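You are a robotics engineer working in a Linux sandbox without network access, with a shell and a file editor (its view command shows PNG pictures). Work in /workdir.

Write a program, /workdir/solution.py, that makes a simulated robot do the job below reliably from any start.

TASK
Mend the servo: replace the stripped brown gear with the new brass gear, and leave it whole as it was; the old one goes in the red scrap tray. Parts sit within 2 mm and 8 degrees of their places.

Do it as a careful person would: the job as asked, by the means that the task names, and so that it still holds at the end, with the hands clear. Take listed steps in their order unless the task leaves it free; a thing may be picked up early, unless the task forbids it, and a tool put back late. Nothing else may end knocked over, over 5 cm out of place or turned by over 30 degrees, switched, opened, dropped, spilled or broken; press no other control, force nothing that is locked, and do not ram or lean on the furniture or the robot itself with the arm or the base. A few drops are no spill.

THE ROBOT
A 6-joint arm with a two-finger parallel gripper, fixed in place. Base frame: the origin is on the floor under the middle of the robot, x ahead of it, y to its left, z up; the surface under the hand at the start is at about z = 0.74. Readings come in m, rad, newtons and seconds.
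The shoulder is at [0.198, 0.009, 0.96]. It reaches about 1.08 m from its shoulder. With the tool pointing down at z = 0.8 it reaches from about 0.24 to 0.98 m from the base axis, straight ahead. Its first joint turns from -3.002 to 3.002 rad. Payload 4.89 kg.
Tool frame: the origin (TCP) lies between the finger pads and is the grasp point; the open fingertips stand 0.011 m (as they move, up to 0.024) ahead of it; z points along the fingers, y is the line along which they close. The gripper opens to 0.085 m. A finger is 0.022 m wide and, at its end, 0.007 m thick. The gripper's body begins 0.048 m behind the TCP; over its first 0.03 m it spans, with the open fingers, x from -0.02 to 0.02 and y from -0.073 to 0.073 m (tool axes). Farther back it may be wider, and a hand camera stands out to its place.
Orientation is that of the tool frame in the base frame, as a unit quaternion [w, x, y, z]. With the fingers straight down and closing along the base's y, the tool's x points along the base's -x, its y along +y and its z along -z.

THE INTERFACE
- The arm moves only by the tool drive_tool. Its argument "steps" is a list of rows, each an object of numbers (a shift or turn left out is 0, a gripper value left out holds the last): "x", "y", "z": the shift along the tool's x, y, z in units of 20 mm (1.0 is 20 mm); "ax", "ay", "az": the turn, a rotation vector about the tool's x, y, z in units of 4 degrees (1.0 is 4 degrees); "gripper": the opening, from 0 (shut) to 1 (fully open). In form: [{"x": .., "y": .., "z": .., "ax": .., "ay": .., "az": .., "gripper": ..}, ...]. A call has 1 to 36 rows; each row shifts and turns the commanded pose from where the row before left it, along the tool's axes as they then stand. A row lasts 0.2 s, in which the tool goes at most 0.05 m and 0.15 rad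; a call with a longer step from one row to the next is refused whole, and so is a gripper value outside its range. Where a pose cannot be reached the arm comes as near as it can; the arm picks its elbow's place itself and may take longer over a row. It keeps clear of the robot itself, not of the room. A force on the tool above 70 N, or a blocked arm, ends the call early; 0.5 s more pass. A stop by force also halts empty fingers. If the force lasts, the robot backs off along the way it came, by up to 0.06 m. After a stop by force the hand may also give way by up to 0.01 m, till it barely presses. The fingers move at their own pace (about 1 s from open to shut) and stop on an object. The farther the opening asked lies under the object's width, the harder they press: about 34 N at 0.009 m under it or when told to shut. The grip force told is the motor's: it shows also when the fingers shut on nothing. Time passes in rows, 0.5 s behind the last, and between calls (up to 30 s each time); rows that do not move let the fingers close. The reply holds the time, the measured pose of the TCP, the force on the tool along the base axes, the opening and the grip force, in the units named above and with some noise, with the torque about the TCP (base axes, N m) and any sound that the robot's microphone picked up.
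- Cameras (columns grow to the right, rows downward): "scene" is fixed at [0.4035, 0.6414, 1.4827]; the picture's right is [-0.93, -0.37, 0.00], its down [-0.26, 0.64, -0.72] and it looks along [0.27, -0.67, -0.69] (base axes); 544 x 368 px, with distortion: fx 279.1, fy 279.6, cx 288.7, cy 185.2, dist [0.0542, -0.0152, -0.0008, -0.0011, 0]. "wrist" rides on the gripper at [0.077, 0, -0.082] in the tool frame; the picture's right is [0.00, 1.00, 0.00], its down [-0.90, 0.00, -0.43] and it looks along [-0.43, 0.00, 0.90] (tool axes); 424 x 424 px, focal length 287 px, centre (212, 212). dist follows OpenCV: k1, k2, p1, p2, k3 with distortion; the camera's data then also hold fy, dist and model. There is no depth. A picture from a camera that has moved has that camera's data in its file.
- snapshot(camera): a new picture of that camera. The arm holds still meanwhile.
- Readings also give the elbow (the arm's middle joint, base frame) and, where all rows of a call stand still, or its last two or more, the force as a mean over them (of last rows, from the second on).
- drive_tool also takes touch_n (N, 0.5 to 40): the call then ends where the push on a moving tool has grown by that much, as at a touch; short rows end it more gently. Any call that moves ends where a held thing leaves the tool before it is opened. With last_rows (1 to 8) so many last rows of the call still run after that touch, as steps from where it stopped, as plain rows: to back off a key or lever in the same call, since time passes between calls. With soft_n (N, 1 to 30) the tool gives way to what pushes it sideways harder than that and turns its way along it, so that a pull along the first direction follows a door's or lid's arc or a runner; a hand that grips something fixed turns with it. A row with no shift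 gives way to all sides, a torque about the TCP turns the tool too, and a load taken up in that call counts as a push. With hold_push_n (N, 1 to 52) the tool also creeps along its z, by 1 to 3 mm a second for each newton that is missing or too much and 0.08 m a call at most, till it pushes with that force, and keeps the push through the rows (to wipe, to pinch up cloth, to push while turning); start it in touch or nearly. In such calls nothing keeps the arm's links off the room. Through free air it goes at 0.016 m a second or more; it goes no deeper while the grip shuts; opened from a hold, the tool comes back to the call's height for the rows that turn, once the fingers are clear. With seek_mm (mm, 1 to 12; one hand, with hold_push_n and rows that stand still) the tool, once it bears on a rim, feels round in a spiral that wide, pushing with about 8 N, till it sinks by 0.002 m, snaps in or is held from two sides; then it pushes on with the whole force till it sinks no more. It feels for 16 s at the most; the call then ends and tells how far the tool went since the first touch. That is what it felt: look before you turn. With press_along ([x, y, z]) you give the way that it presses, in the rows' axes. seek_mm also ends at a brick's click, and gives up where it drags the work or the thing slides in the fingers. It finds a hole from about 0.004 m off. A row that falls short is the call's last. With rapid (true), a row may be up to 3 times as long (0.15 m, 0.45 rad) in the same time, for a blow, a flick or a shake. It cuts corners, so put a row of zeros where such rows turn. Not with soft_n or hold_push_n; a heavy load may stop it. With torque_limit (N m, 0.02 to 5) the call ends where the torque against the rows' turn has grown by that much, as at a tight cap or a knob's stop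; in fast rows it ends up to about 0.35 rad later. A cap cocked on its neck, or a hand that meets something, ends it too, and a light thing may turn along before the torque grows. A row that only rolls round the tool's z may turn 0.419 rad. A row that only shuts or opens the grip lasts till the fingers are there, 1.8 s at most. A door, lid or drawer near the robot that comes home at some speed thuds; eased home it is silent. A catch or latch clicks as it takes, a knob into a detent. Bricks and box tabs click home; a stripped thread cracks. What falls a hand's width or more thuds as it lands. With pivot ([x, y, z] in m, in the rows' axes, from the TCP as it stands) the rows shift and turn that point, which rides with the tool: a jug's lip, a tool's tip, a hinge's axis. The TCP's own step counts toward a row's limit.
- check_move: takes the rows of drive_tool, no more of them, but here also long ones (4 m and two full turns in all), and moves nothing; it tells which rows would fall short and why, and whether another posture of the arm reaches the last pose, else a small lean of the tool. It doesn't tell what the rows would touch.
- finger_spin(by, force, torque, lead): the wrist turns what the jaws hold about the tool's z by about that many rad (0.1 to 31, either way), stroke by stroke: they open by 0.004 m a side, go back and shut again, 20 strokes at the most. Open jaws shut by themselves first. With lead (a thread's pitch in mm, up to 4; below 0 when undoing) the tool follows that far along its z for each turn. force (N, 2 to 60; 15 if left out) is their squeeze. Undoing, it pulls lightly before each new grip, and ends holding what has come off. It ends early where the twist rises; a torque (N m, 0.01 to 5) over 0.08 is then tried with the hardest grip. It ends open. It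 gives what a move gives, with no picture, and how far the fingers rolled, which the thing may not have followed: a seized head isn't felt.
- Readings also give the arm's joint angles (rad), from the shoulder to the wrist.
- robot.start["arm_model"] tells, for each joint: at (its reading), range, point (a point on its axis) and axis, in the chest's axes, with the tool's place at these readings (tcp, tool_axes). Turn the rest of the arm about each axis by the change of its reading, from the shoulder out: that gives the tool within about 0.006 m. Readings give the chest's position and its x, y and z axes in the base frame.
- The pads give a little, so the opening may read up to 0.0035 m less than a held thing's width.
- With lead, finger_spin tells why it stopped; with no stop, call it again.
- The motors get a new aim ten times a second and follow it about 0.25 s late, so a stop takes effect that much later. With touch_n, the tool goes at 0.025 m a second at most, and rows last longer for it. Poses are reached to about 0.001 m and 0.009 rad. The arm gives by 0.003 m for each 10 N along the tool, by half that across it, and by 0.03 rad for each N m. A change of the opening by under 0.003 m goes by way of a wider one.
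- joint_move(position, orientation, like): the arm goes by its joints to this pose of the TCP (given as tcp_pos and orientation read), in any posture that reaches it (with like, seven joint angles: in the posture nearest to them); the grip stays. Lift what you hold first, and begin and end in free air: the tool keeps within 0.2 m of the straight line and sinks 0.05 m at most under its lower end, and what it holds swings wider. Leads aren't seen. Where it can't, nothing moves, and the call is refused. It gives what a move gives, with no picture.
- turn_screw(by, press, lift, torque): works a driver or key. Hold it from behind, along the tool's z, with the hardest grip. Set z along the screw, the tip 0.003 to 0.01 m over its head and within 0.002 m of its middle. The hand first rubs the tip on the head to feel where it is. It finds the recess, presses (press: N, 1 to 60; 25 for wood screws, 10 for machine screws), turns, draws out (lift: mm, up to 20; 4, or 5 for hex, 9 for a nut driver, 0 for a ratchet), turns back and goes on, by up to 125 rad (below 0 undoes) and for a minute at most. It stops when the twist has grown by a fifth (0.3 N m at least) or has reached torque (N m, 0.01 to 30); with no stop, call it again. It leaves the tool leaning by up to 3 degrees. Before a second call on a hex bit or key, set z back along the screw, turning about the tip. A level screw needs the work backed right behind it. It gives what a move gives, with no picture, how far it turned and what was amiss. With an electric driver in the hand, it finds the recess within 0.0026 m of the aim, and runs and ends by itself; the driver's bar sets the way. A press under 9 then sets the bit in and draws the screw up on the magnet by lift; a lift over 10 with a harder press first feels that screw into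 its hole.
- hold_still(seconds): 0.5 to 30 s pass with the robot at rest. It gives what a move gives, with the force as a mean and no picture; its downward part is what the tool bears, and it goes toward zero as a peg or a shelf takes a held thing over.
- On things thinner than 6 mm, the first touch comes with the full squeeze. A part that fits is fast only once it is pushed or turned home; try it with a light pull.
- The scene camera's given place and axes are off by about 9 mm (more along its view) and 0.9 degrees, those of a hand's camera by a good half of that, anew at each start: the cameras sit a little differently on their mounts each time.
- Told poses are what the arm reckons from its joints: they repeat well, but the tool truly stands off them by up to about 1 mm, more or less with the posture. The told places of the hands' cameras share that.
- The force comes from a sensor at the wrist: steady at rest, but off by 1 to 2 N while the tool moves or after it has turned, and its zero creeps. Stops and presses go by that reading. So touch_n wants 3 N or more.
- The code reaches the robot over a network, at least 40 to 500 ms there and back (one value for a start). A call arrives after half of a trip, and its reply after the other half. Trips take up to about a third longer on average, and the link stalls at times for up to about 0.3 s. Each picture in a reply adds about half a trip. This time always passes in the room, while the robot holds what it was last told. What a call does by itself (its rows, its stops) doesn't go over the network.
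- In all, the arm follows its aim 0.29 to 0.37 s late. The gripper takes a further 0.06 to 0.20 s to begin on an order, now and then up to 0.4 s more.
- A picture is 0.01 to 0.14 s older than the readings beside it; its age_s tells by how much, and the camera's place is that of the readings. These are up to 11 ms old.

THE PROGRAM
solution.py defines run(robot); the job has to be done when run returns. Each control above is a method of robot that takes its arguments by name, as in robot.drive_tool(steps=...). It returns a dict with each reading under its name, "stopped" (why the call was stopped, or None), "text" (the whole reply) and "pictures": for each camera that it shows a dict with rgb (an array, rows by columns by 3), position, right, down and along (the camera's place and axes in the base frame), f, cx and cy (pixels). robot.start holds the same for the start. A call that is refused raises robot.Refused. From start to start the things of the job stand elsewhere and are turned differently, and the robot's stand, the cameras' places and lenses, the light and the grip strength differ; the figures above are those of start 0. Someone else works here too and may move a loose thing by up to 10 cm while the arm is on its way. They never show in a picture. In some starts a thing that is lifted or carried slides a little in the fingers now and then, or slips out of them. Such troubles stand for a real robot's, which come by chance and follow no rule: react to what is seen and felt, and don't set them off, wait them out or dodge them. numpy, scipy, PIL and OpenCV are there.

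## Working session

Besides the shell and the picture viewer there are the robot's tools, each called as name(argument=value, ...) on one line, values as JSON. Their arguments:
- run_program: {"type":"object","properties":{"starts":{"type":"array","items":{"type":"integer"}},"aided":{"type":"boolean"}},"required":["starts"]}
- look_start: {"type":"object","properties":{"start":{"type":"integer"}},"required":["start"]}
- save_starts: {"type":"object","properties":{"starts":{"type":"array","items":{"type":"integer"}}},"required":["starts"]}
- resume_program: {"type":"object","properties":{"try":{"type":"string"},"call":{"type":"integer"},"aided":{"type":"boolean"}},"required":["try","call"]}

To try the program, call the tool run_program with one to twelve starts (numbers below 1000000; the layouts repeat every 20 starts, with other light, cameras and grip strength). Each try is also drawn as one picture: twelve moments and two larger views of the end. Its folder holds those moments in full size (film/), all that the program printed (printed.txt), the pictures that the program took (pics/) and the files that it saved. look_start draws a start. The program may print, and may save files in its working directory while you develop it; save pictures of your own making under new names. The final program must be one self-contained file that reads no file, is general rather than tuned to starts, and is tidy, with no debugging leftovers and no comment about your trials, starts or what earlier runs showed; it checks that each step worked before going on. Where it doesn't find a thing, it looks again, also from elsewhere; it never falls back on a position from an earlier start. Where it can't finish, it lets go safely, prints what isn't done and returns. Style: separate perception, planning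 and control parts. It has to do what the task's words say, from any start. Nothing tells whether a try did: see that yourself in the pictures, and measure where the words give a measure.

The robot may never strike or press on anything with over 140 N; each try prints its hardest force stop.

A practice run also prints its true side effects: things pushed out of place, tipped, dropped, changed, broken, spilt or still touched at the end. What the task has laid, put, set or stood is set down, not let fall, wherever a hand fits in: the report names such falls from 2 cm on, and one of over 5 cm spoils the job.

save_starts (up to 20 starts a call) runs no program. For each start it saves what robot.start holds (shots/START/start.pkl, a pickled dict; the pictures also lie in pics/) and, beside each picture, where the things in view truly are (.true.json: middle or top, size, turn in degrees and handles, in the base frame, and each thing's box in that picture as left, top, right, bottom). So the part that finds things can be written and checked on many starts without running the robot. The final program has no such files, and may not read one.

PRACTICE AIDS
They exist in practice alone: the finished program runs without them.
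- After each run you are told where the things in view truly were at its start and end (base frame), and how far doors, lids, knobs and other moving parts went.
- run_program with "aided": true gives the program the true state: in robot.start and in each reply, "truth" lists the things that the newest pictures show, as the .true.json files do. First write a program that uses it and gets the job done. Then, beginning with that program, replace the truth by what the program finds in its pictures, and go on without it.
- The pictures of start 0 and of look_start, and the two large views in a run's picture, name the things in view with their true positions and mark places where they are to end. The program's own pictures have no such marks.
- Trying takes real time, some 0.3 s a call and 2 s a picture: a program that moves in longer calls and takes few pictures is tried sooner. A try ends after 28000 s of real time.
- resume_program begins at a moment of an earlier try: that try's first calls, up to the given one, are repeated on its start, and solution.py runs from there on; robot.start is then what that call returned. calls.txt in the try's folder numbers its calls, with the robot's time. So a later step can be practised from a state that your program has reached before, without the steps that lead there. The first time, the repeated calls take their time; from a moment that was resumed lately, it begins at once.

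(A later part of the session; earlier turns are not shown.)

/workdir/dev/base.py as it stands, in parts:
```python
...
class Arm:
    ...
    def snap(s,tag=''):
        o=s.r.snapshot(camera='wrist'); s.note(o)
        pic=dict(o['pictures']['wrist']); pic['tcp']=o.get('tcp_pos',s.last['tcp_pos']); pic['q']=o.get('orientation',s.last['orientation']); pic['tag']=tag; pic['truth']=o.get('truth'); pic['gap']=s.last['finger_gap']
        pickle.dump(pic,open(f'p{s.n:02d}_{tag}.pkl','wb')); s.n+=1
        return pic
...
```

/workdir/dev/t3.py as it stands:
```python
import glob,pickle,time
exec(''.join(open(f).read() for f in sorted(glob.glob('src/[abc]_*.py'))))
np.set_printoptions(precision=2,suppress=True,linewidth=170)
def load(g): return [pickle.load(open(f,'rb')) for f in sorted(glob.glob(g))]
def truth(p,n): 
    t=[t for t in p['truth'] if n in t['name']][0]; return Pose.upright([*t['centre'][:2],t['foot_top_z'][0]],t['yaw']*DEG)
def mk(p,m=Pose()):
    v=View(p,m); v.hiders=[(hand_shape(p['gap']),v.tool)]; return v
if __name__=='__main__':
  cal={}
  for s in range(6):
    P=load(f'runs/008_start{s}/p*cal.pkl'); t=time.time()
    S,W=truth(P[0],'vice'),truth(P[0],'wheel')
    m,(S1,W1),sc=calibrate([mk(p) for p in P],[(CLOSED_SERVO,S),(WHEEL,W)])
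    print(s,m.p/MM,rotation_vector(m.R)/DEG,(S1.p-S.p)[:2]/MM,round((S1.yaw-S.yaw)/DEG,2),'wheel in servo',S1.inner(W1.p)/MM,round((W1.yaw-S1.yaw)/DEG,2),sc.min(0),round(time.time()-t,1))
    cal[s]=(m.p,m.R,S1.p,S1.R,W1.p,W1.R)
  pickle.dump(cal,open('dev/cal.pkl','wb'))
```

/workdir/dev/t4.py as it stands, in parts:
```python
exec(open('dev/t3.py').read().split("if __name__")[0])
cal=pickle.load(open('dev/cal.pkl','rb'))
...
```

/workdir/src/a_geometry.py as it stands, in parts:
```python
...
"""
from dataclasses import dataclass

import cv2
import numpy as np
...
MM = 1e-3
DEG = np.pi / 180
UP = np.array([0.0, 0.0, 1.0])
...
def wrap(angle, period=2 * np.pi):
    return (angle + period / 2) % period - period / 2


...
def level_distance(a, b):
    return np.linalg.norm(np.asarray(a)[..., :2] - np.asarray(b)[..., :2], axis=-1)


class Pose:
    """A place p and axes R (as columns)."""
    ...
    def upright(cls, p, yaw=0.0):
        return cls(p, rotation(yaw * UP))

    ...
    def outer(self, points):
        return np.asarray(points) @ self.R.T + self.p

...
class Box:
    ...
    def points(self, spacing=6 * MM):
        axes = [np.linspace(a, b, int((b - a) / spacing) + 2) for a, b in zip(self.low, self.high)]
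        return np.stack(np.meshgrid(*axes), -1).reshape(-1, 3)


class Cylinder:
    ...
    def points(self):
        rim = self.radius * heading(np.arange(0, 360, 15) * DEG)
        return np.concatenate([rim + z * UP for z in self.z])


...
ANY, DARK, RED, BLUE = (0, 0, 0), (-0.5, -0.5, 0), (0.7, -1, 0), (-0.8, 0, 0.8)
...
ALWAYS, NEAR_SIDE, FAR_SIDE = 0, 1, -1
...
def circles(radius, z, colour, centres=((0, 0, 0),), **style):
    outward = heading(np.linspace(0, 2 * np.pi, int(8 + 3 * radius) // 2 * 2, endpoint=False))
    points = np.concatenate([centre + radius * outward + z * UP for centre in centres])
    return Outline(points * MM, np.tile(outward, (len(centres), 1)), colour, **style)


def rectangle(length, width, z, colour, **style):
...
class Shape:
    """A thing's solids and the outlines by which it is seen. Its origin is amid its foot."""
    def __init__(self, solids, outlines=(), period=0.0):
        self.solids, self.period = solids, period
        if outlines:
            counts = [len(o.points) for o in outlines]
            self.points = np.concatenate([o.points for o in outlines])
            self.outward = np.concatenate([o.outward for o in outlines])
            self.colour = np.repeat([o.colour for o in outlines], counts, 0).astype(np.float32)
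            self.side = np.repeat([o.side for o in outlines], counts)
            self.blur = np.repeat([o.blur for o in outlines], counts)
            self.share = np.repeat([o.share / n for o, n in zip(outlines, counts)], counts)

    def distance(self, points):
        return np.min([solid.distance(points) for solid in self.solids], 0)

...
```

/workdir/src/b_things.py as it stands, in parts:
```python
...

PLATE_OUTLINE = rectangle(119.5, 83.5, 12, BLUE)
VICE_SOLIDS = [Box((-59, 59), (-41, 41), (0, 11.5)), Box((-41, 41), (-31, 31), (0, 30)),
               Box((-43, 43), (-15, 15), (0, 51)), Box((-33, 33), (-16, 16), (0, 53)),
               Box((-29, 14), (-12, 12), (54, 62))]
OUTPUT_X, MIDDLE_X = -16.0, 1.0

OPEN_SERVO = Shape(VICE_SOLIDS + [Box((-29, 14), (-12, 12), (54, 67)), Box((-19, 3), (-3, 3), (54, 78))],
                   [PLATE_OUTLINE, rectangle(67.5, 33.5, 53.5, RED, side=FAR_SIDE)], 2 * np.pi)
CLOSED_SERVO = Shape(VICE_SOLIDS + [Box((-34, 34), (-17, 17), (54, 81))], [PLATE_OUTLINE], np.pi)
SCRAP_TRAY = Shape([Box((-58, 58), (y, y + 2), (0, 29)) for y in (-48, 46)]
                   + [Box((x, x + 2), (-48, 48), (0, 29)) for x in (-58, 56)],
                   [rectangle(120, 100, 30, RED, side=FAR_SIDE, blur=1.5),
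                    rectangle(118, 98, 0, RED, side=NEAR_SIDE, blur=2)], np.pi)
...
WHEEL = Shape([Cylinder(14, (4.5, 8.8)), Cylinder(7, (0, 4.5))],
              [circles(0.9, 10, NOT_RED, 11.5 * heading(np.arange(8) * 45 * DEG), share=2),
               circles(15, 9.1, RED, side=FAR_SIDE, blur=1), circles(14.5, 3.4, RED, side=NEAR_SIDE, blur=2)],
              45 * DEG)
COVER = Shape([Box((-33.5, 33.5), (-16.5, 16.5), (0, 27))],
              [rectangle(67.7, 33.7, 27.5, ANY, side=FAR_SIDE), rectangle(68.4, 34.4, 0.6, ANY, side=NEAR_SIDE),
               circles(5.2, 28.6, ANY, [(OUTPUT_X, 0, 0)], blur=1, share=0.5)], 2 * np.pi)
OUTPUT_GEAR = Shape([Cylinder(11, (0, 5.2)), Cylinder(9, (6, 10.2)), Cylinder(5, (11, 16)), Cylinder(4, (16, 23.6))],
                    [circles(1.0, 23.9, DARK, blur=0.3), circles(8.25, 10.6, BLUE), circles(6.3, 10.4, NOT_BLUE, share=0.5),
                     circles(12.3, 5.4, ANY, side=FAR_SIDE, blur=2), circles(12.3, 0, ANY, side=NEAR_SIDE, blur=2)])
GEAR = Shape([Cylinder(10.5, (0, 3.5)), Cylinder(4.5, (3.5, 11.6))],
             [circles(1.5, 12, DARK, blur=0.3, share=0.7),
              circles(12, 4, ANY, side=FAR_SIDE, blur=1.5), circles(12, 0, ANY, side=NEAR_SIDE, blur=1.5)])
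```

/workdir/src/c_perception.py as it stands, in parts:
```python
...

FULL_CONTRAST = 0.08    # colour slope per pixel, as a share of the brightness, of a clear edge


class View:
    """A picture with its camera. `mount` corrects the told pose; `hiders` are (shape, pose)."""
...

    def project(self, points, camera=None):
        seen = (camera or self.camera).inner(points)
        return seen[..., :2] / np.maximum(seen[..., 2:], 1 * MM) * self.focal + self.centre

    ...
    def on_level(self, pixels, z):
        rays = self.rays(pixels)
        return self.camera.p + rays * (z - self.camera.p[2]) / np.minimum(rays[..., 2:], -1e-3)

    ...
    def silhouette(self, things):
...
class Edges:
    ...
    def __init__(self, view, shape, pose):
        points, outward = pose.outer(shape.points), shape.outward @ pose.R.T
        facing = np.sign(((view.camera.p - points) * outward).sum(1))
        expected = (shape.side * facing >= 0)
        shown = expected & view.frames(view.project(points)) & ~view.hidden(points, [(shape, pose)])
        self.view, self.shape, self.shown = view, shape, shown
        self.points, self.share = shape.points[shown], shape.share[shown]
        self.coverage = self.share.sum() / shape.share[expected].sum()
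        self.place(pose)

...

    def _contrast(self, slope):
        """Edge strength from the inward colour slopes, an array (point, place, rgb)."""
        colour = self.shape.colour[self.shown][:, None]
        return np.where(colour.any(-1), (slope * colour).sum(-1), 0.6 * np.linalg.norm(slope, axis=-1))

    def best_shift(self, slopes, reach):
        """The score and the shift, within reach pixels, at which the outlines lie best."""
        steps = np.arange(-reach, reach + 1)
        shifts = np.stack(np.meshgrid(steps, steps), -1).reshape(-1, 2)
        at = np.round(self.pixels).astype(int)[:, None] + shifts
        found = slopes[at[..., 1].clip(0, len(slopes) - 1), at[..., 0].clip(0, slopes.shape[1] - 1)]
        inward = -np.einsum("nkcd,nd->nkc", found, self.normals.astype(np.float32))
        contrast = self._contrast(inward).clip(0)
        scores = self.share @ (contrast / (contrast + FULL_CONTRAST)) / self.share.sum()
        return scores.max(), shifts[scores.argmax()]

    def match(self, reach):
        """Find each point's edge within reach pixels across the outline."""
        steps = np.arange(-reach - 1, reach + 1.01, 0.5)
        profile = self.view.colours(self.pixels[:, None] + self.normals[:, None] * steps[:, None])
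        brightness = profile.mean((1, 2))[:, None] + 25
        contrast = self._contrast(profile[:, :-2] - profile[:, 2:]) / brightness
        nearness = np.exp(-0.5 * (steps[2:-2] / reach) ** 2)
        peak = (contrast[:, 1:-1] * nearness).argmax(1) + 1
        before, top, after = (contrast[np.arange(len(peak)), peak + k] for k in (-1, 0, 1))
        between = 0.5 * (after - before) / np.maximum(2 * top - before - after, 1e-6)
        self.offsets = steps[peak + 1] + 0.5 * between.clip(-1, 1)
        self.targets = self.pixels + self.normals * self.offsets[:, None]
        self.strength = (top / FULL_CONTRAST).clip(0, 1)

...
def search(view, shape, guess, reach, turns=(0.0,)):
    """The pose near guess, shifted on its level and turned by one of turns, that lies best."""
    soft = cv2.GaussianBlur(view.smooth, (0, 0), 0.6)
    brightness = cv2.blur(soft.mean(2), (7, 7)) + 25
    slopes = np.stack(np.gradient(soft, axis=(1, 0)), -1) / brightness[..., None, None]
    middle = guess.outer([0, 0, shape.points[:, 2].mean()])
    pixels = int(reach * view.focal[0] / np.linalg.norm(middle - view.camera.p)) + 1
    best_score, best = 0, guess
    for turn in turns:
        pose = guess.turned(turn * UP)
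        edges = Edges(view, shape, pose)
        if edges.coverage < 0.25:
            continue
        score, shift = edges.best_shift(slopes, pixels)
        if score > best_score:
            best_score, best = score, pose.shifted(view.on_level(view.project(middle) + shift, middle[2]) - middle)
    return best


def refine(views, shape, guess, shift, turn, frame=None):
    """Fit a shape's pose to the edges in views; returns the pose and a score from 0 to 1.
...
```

View /workdir/dev/v.png

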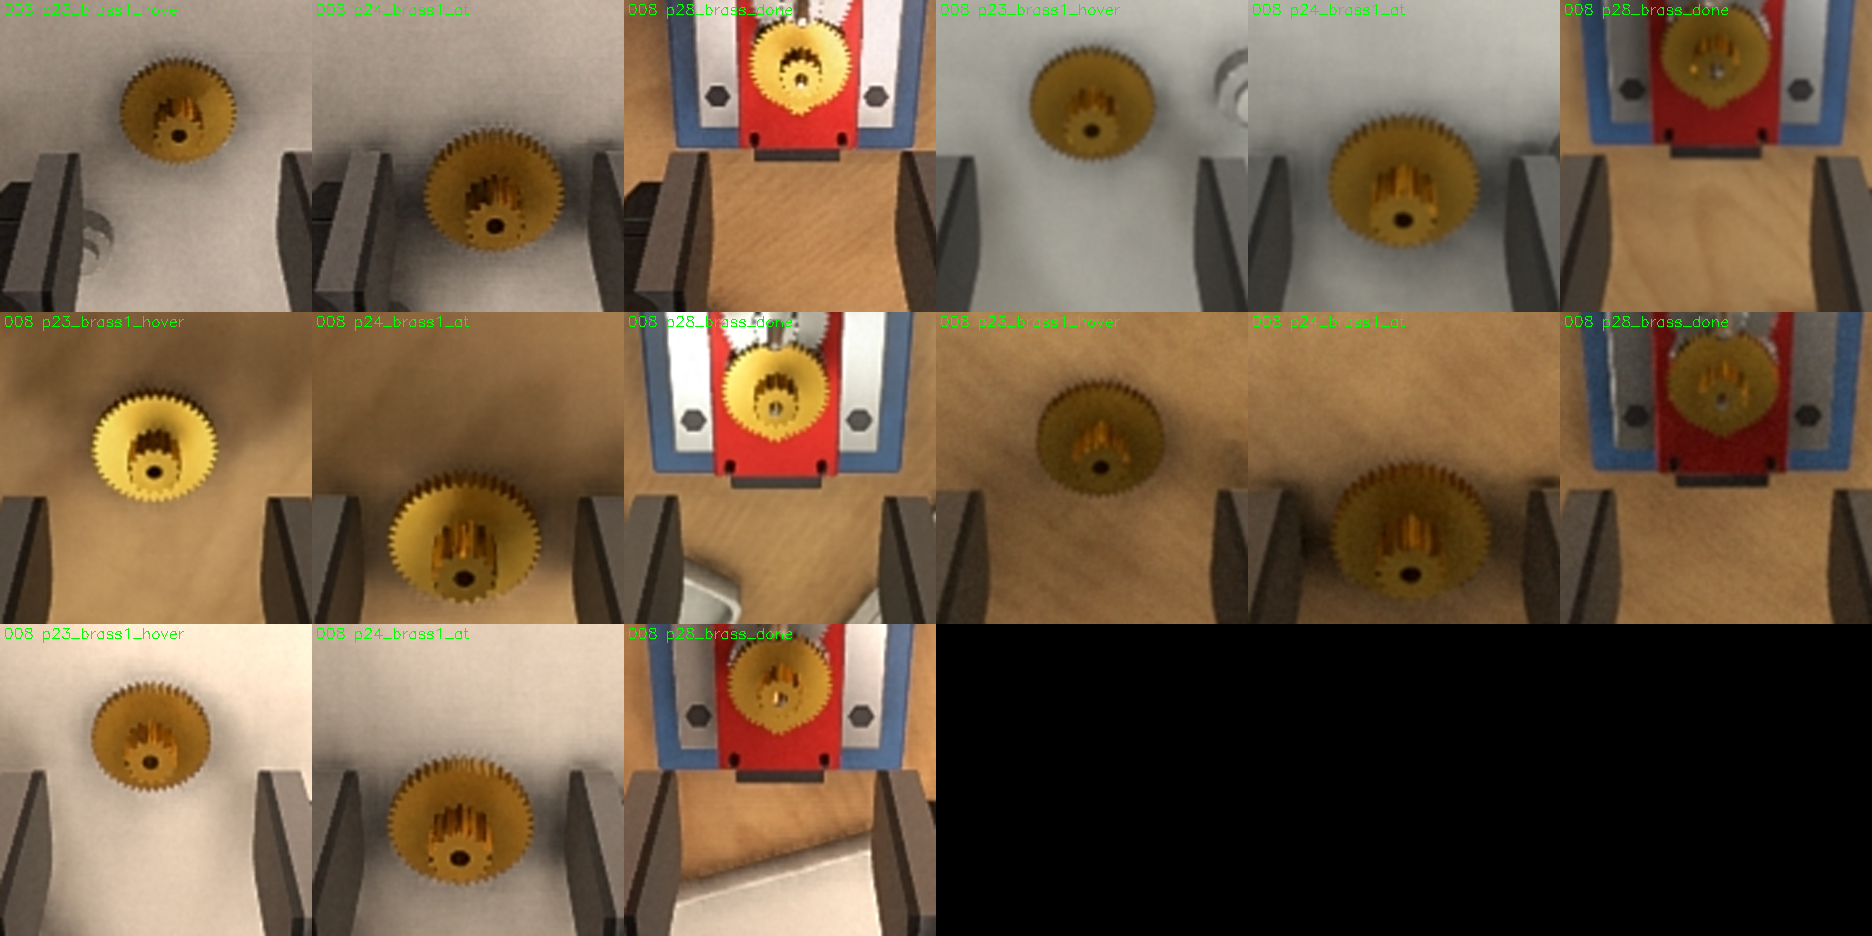

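```bash
cd /workdir && python - <<'E'
s=open('src/a_geometry.py').read()
s=s.replace("from dataclasses import dataclass\n","from dataclasses import dataclass\nfrom functools import cached_property\n")
s=s.replace("""            self.share = np.repeat([o.share / n for o, n in zip(outlines, counts)], counts)
""","""            self.share = np.repeat([o.share / n for o, n in zip(outlines, counts)], counts)
            self.radius = np.hypot(*self.points.T[:2]).max()
            self.middle = self.points[:, 2].mean() * UP
""")
open('src/a_geometry.py','w').write(s)
s=open('src/b_things.py').read()
s=s.replace("rectangle(119.5, 83.5, 12, BLUE)","rectangle(119.9, 83.9, 11.6, BLUE)").replace("33.5, 53.5, RED","33.5, 53.1, RED").replace("(-16, 16), (0, 53))","(-16, 16), (0, 52.5))")
s=s.replace("circles(5.2, 28.6,","circles(5, 29,").replace("34.4, 0.6, ANY","34.4, 1, ANY").replace("-16.0, 1.0","-16.0, 0.9")
s=s[:s.index('GEAR = Shape([Cylinder(10.5')]+'''GEAR = Shape([Cylinder(11, (0, 2.8)), Cylinder(4.5, (2.8, 11.6))],
             [circles(1.45, 11.9, DARK, blur=0.3, share=0.7),
              circles(12.3, 3, ANY, side=FAR_SIDE, blur=1.5), circles(12.3, 0.2, ANY, side=NEAR_SIDE, blur=1.5)])


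def blueness(r, g, b):
    return np.log(b / np.maximum(r, g)).clip(0)


def redness(r, g, b):
    return np.log(r / (g + 0.7 * b)).clip(0)


def yellowness(r, g, b):
    return 3 * (2 * g - r - b) / (r + g + b)


def darkness(r, g, b):
    return -np.log(r + 0.5 * g)


def greyness(r, g, b):
    return np.log(b) - 1.4 * np.log(r)


@dataclass(eq=False)
class Thing:
    name: str
    shape: Shape
    tint: callable          # the colour measure by which it stands out from what is around it


@dataclass(eq=False)
class Part(Thing):
    seat: tuple             # where its foot belongs on the servo (mm)
    tips: tuple             # where the fingertips go, from its foot (mm)
    width: float            # between the fingers there
    entry: float            # how high over its seat it first meets the servo
    snaps: bool = False
    grip_turn: float = 0.0


SERVO = Thing("servo", CLOSED_SERVO, blueness)
TRAY = Thing("scrap tray", SCRAP_TRAY, redness)
RED_WHEEL = Part("wheel", WHEEL, redness, (OUTPUT_X, 0, 84), (0, 0, 1.3), 29 * MM, 7 * MM, True, 15 * DEG)
BLACK_COVER = Part("cover", COVER, darkness, (0, 0, 54), (0, 0, 5), 34 * MM, 37 * MM, True)
GREY_GEAR = Part("output gear", OUTPUT_GEAR, greyness, (OUTPUT_X, 0, 67), (0, 0, 12), 9.6 * MM, 11 * MM)
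BROWN_GEAR = Part("brown gear", GEAR, darkness, (MIDDLE_X, 0, 62), (2, 0, 5), 8.4 * MM, 16 * MM)
BRASS_GEAR = Part("brass gear", GEAR, yellowness, (MIDDLE_X, 0, 62), (2, 0, 5), 8.4 * MM, 16 * MM)


'''
open('src/b_things.py','w').write(s)
s=open('src/c_perception.py').read()
s=s.replace('''    def project(self, points, camera=None):''','''    @cached_property
    def slopes(self):
        """Each colour's change per column and row, as a share of the brightness there."""
        soft = cv2.GaussianBlur(self.smooth, (0, 0), 0.6)
        brightness = cv2.blur(soft.mean(2), (7, 7)) + 25
        return np.stack(np.gradient(soft, axis=(1, 0)), -1) / brightness[..., None, None]

    def project(self, points, camera=None):''')
s=s.replace('''    soft = cv2.GaussianBlur(view.smooth, (0, 0), 0.6)
    brightness = cv2.blur(soft.mean(2), (7, 7)) + 25
    slopes = np.stack(np.gradient(soft, axis=(1, 0)), -1) / brightness[..., None, None]
    middle = guess.outer([0, 0, shape.points[:, 2].mean()])
''','''    middle = guess.outer(shape.middle)
''').replace("edges.best_shift(slopes, pixels)","edges.best_shift(pixels)").replace("def best_shift(self, slopes, reach):","def best_shift(self, reach):").replace("        steps = np.arange(-reach, reach + 1)\n","        slopes, steps = self.view.slopes, np.arange(-reach, reach + 1)\n")
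s=s.rstrip()+'''


def patches(view, thing, z, count):
    """Places on the level z where something of a thing's size and tint stands out the most."""
    size = thing.shape.radius * view.focal[0] / (1.15 * (view.camera.p[2] - z))
    tint = thing.tint(*cv2.split(view.smooth.clip(0) + 15))
    shown = 1 - cv2.dilate(view.silhouette(view.hiders), np.ones((5, 5))).astype(np.float32)
    near, wide = (cv2.GaussianBlur(tint * shown, (0, 0), sigma) / (cv2.GaussianBlur(shown, (0, 0), sigma) + 1e-4)
                  for sigma in (0.5 * size, 1.3 * size))
    contrast = (near - wide) * shown
    window = np.ones((2 * int(size) + 1,) * 2)
    rows, columns = np.nonzero((contrast == cv2.dilate(contrast, window)) & (contrast > 0.005))
    best = np.argsort(-contrast[rows, columns])[:count]
    return view.on_level(np.c_[columns, rows][best], z + thing.shape.middle[2]) - thing.shape.middle


def recognise(view, shape, guess, reach, any_turn=True):
    """The upright pose within reach of guess that fits the view best, and its score."""
    steps = int(shape.period / (6 * DEG)) + 1 if any_turn else 1
    turns = wrap(np.linspace(0, shape.period, steps, endpoint=False), shape.period or 1)
    return refine([view], shape, search(view, shape, guess, reach, turns), (3, 3, 0), (0, 0, 4 * (shape.period > 0)))


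def locate(views, thing, z, possible=lambda place: True):
    """The pose at which at least two views agree on a thing standing at the level z, or None.

    Pictures of the thing, as on a leaflet, do not stand at that level, so the views disagree on them.
    """
    seen = []
    for n, view in enumerate(views):
        for place in filter(possible, patches(view, thing, z, 6)):
            pose, score = recognise(view, thing.shape, Pose.upright(place), 0.45 * thing.shape.radius)
            if score > 0.5:
                seen.append((n, pose, score))
    best_support, best = 0, None
    for n, pose, score in seen:
        agreeing = {k: s for k, other, s in seen if level_distance(pose.p, other.p) < 2 * MM + 0.08 * thing.shape.radius}
        support = score + sum(agreeing.values())
        if len(agreeing) > 1 and support > best_support:
            best_support, best = support, pose
    return best


'''
open('src/c_perception.py','w').write(s)
E
python dev/t3.py >/dev/null
cat > dev/t5.py <<'E'
exec(open('dev/t3.py').read().split("if __name__")[0])
import json
cal=pickle.load(open('dev/cal.pkl','rb'))
for s in range(20):
    st=pickle.load(open(f'shots/{s}/start.pkl','rb'))
    S=[t for t in json.load(open(f'shots/{s}/pics/000_scene.true.json'))['things'] if 'vice' in t['name']][0]['centre']
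    c=patches(View(st['pictures']['scene']),SERVO,0.74,12)
    r=np.hypot(*c.T[:2]); print(s,(level_distance(c,S)[(r>.35)&(r<1.)]*1000).round())
for s in range(6):
    P=load(f'runs/008_start{s}/p*survey.pkl'); m=Pose(*cal[s][:2])
    for th,n,mm in((SERVO,'vice',Pose()),(TRAY,'red scrap',m),(BRASS_GEAR,'brass',m)):
        T=[truth(p,n) for p in P if any(n in t['name'] for t in p['truth'])][0]; t=time.time(); out=[]
        for p in P:
            v=mk(p,mm); o=[]
            for c in patches(v,th,0.74,6):
                q,sc=recognise(v,th.shape,Pose.upright(c),0.45*th.shape.radius)
                o.append(f'{level_distance(c,T.p)/MM:.0f}>{level_distance(q.p,T.p)/MM:.0f}:{sc:.2f}' if level_distance(c,T.p)<.05 else f'{sc:.2f}')
            out.append(' '.join(o))
        print(s,th.name,' | '.join(out),round(time.time()-t,1))
E
python dev/t5.py
```

```text
0 [724.  72.]
1 [1043.   44.  185.]
2 [1012.   47.  176.]
3 [502.  17.]
4 [ 50. 304. 185.]
5 [1046.   35. 1004. 1497.  283.  324.  245.  595.]
6 [ 61. 596. 255.]
7 [ 44. 279. 527. 228.]
8 [531.]
9 [ 39. 184.]
10 [576.  38.]
11 [919.  16. 849. 295.]
12 [ 33. 945.]
13 [ 38. 185. 631. 227.]
14 [ 37. 909. 334. 294. 240. 596.]
15 [1061.   35.  283.  960.]
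16 [494.  48. 768.]
17 [998.  40. 268. 501. 245. 598.]
18 [489.  48. 237.]
19 [39.]
0 servo 44>22:0.44 0.50 0.33 | 44>6:0.83 0.58 0.53 0.35 | 40>23:0.50 0.55 0.47 4.3
0 scrap tray 15>2:0.86 0.36 0.44 | 18>1:0.97 0.36 0.36 0.50 | 21>12:0.90 0.36 0.52 0.10 4.9
0 brass gear 0.25 0.27 0.33 0.31 0.73 0.41 | 0.19 0.32 0.24 0.51 0.33 0.30 | 0.73 0.00 0.38 0.50 0.00 2>2:0.98 0.4
1 servo 0.22 44>2:0.87 0.42 0.29 | 42>3:0.79 0.31 0.41 0.26 | 46>1:0.84 0.48 0.37 4.0
1 scrap tray 14>0:0.95 0.37 0.33 | 8>1:0.98 0.36 0.28 0.36 | 20>5:0.80 0.35 0.56 0.30 6.2
1 brass gear 0.49 0.00 0.24 0.30 0.23 0.25 | 0.00 0.00 0.22 0.29 0.24 0.25 | 0.00 0.00 2>2:0.98 0.45 0.40 0.35 0.3
2 servo 46>24:0.43 0.42 0.25 0.30 | 43>1:0.92 0.40 0.29 0.42 0.21 | 43>15:0.33 0.57 0.39 4.4
2 scrap tray 26>14:0.90 0.46 0.31 0.26 | 19>1:0.97 0.33 0.47 0.29 | 0.36 0.31 5.5
2 brass gear 0.53 0.00 0.40 2>1:0.98 0.60 0.73 | 0.00 0.00 0.32 0.36 0.21 0.34 | 0.45 0.54 0.23 0.00 0.00 5>1:0.98 0.4
3 servo 47>1:0.71 0.50 0.43 | 42>25:0.51 0.67 0.38 0.35 | 46>1:0.80 0.60 0.50 3.7
3 scrap tray 13>1:0.84 0.27 0.16 | 19>1:0.87 0.30 0.51 0.37 | 15>21:0.81 0.50 0.32 4.5
3 brass gear 0.28 0.28 0.25 2>1:0.95 0.74 0.30 | 0.23 0.53 0.43 0.28 0.31 0.30 | 0.00 0.70 0.38 1>7:0.51 0.00 0.27 0.3
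4 servo 0.52 42>2:0.92 0.45 0.29 | 45>2:0.96 0.62 0.34 | 45>3:0.91 0.48 0.32 3.8
4 scrap tray 21>1:0.89 0.55 0.42 0.51 0.28 | 13>1:0.98 0.35 0.47 0.31 0.45 | 24>7:0.84 0.51 0.55 0.37 0.36 0.33 7.8
4 brass gear 0.00 0.00 0.35 0.29 0.30 0.00 | 0.00 0.00 0.35 0.27 0.25 0.29 | 0.65 0.43 0.35 0.24 2>3:0.98 0.30 0.3
5 servo 42>4:0.93 0.49 0.23 | 42>2:0.94 0.78 0.50 0.42 | 39>5:0.91 0.58 0.79 3.6
5 scrap tray 8>1:0.95 | 11>1:0.89 | 2>0:0.89 1.9
5 brass gear 0.42 0.35 0.30 0.44 0.37 0.31 | 0.40 0.30 0.46 0.46 0.53 0.59 | 0.50 0.49 0.28 0.55 0.42 2>6:0.61 0.4
```

```bash
cd /workdir && python - <<'E'
s=open('src/c_perception.py').read()
a=s.index('    def _contrast('); b=s.index('    def match(')
s=s[:a]+'''    def best_shift(self, reach):
        """The score and the shift, within reach pixels, at which the outlines lie best."""
        span = 2 * reach + 1
        scores = np.zeros((span, span), np.float32)
        corners = np.round(self.pixels).astype(int) + WIDEST_SEARCH - reach
        for (column, row), (du, dv), colour, share in zip(corners, self.normals.tolist(), self.colour, self.share):
            across, down = self.view.slopes[:, row:row + span, column:column + span]
            inward = cv2.addWeighted(across, -du, down, -dv, 0)
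            if colour.any():
                contrast = cv2.transform(inward, colour[None]).clip(0)
            else:
                contrast = 0.6 * np.sqrt(cv2.transform(inward * inward, np.ones((1, 3))))
            scores += float(share) * contrast / (contrast + FULL_CONTRAST)
        _, score, _, place = cv2.minMaxLoc(scores)
        return score / self.share.sum(), np.array(place) - reach

'''+s[b:]
s=s.replace('''        contrast = self._contrast(profile[:, :-2] - profile[:, 2:]) / brightness
''','''        inward, colour = profile[:, :-2] - profile[:, 2:], self.colour[:, None]
        contrast = np.where(colour.any(-1), (inward * colour).sum(-1), 0.6 * np.linalg.norm(inward, axis=-1))
        contrast /= brightness
''')
s=s.replace("self.points, self.share = shape.points[shown], shape.share[shown]","self.points, self.share, self.colour = shape.points[shown], shape.share[shown], shape.colour[shown]")
s=s.replace("        return np.stack(np.gradient(soft, axis=(1, 0)), -1) / brightness[..., None, None]\n","""        slopes = np.array(np.gradient(soft, axis=(1, 0))) / brightness[..., None]
        return np.pad(slopes, [(0, 0), (WIDEST_SEARCH,) * 2, (WIDEST_SEARCH,) * 2, (0, 0)])
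""")
s=s.replace("of a clear edge\n","of a clear edge\nWIDEST_SEARCH = 60      # pixels\n")
s=s.replace("    pixels = int(reach * view.focal[0] / np.linalg.norm(middle - view.camera.p)) + 1\n","    pixels = min(int(reach * view.focal[0] / np.linalg.norm(middle - view.camera.p)) + 1, WIDEST_SEARCH)\n")
s=s.replace("    shown = 1 - cv2.dilate(","    tint = (tint - np.median(tint)).clip(0)\n    shown = 1 - cv2.dilate(")
s=s.replace("0.45 * thing.shape.radius","0.8 * thing.shape.radius")
open('src/c_perception.py','w').write(s)
s=open('dev/t5.py').read()
s=s.replace("0.45*th","0.8*th").replace("View(st['pictures']['scene'])","View(st['pictures']['scene'],hiders=[(Shape([Box(*[(-75,75)]*3)]),Pose(np.add(p,st['chest position']))) for p in st['arm_model']['point'][:6]])")
s=s.replace("    r=np.hypot(*c.T[:2]); print(s,(level_distance(c,S)[(r>.35)&(r<1.)]*1000).round())","    r=np.hypot(*c.T[:2]); print(s,(level_distance(c,S)[(r>.35)&(r<1.)]*1000).round(),end=' '); c=patches(View(st['pictures']['scene']),TRAY,0.74,4); r=np.hypot(*c.T[:2]); print((level_distance(c,S)[(r>.35)&(r<1.)]*1000).round())")
open('dev/t5.py','w').write(s)
E
python dev/t5.py
```

```text
0 [72.] [206.]
1 [ 44. 185.] [183.]
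2 [ 47. 176.] [273.  42. 148.]
3 [17.] [226. 624.]
4 [ 50. 304. 185.] [205.  11. 343.]
5 [ 35. 283. 324. 245. 595.] [123. 289.]
6 [ 61. 597. 255.] [204.]
7 [ 44. 279. 527. 228.] [146. 310.]
8 [] [272. 615. 726.]
9 [ 39. 184.] [183.]
10 [38.] [210. 678.  79.]
11 [ 16. 905. 295.] [227.]
12 [33.] [194.]
13 [ 38. 185. 631. 227.] [168.]
14 [ 37. 334. 294. 240. 596.] [199. 294.]
15 [ 35. 283.] [147.]
16 [ 48. 617.] [170.]
17 [ 40. 268. 501. 245. 598.] [205.  39. 273.]
18 [ 48. 237.] [194.]
19 [39.] [200.]
0 servo 44>4:0.85 0.50 0.27 | 44>6:0.86 0.58 0.63 0.46 | 40>3:0.76 0.44 0.49 2.0
0 scrap tray 15>2:0.86 0.36 0.42 | 18>1:0.97 0.36 0.36 0.45 | 21>12:0.90 0.36 0.52 0.13 3.3
0 brass gear 3>3:0.99 0.66 0.17 0.35 0.00 0.61 | 2>3:0.88 0.69 0.66 0.50 0.29 0.58 | 0.00 2>2:0.98 0.30 0.39 0.39 0.00 0.4
1 servo 0.00 44>2:0.87 0.42 0.36 | 42>3:0.79 0.50 0.41 0.29 | 46>1:0.84 0.51 0.37 2.0
1 scrap tray 14>0:0.95 0.32 0.30 | 8>1:0.98 0.44 0.40 0.31 | 20>5:0.80 0.38 0.56 0.25 2.7
1 brass gear 2>3:0.94 0.65 0.58 0.64 0.30 0.27 | 0.63 0.58 0.68 0.67 0.26 0.63 | 0.00 2>2:0.98 0.41 0.67 0.68 0.26 0.3
2 servo 46>2:0.95 0.51 0.26 0.38 | 43>2:0.92 0.65 0.47 0.42 0.29 | 43>3:0.94 0.56 0.44 1.8
2 scrap tray 26>14:0.90 0.46 0.31 0.26 | 19>1:0.97 0.38 0.47 0.29 | 0.40 0.31 2.3
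2 brass gear 2>1:0.98 0.67 0.72 0.79 0.14 0.17 | 3>1:0.98 0.65 0.67 0.65 0.72 0.70 | 0.00 5>1:0.98 0.00 0.60 0.53 0.00 0.3
3 servo 47>1:0.71 0.41 0.36 | 42>1:0.78 0.67 0.48 0.36 | 46>1:0.82 0.60 0.50 1.6
3 scrap tray 13>1:0.84 0.28 0.21 | 19>1:0.87 0.30 0.51 0.32 | 15>21:0.81 0.50 0.27 2.4
3 brass gear 2>1:0.95 0.65 0.00 0.13 0.54 0.56 | 1>7:0.56 0.68 0.00 0.61 0.00 0.28 | 1>7:0.51 0.00 0.32 0.61 0.15 0.41 0.3
4 servo 0.52 42>2:0.92 0.45 0.34 | 45>2:0.96 0.66 0.32 | 45>3:0.91 0.48 0.41 1.6
4 scrap tray 21>1:0.89 0.55 0.42 0.51 0.25 | 13>1:0.98 0.57 0.44 0.26 0.42 | 24>7:0.84 0.51 0.55 0.38 0.50 0.33 3.7
4 brass gear 0.00 5>4:0.99 0.53 0.13 0.10 0.08 | 0.36 0.52 0.38 0.48 0.35 0.36 | 2>3:0.98 0.32 0.22 0.00 0.00 0.32 0.3
5 servo 42>4:0.93 0.42 0.47 | 42>2:0.95 0.78 0.50 0.62 | 39>5:0.94 0.58 0.79 1.7
5 scrap tray 8>1:0.95 | 11>1:0.89 | 2>0:0.89 0.9
5 brass gear 2>6:0.55 0.74 0.22 0.32 0.00 0.48 | 3>1:0.98 0.78 0.69 0.23 0.22 0.23 | 2>6:0.61 0.00 0.00 0.30 0.18 0.15 0.3
```

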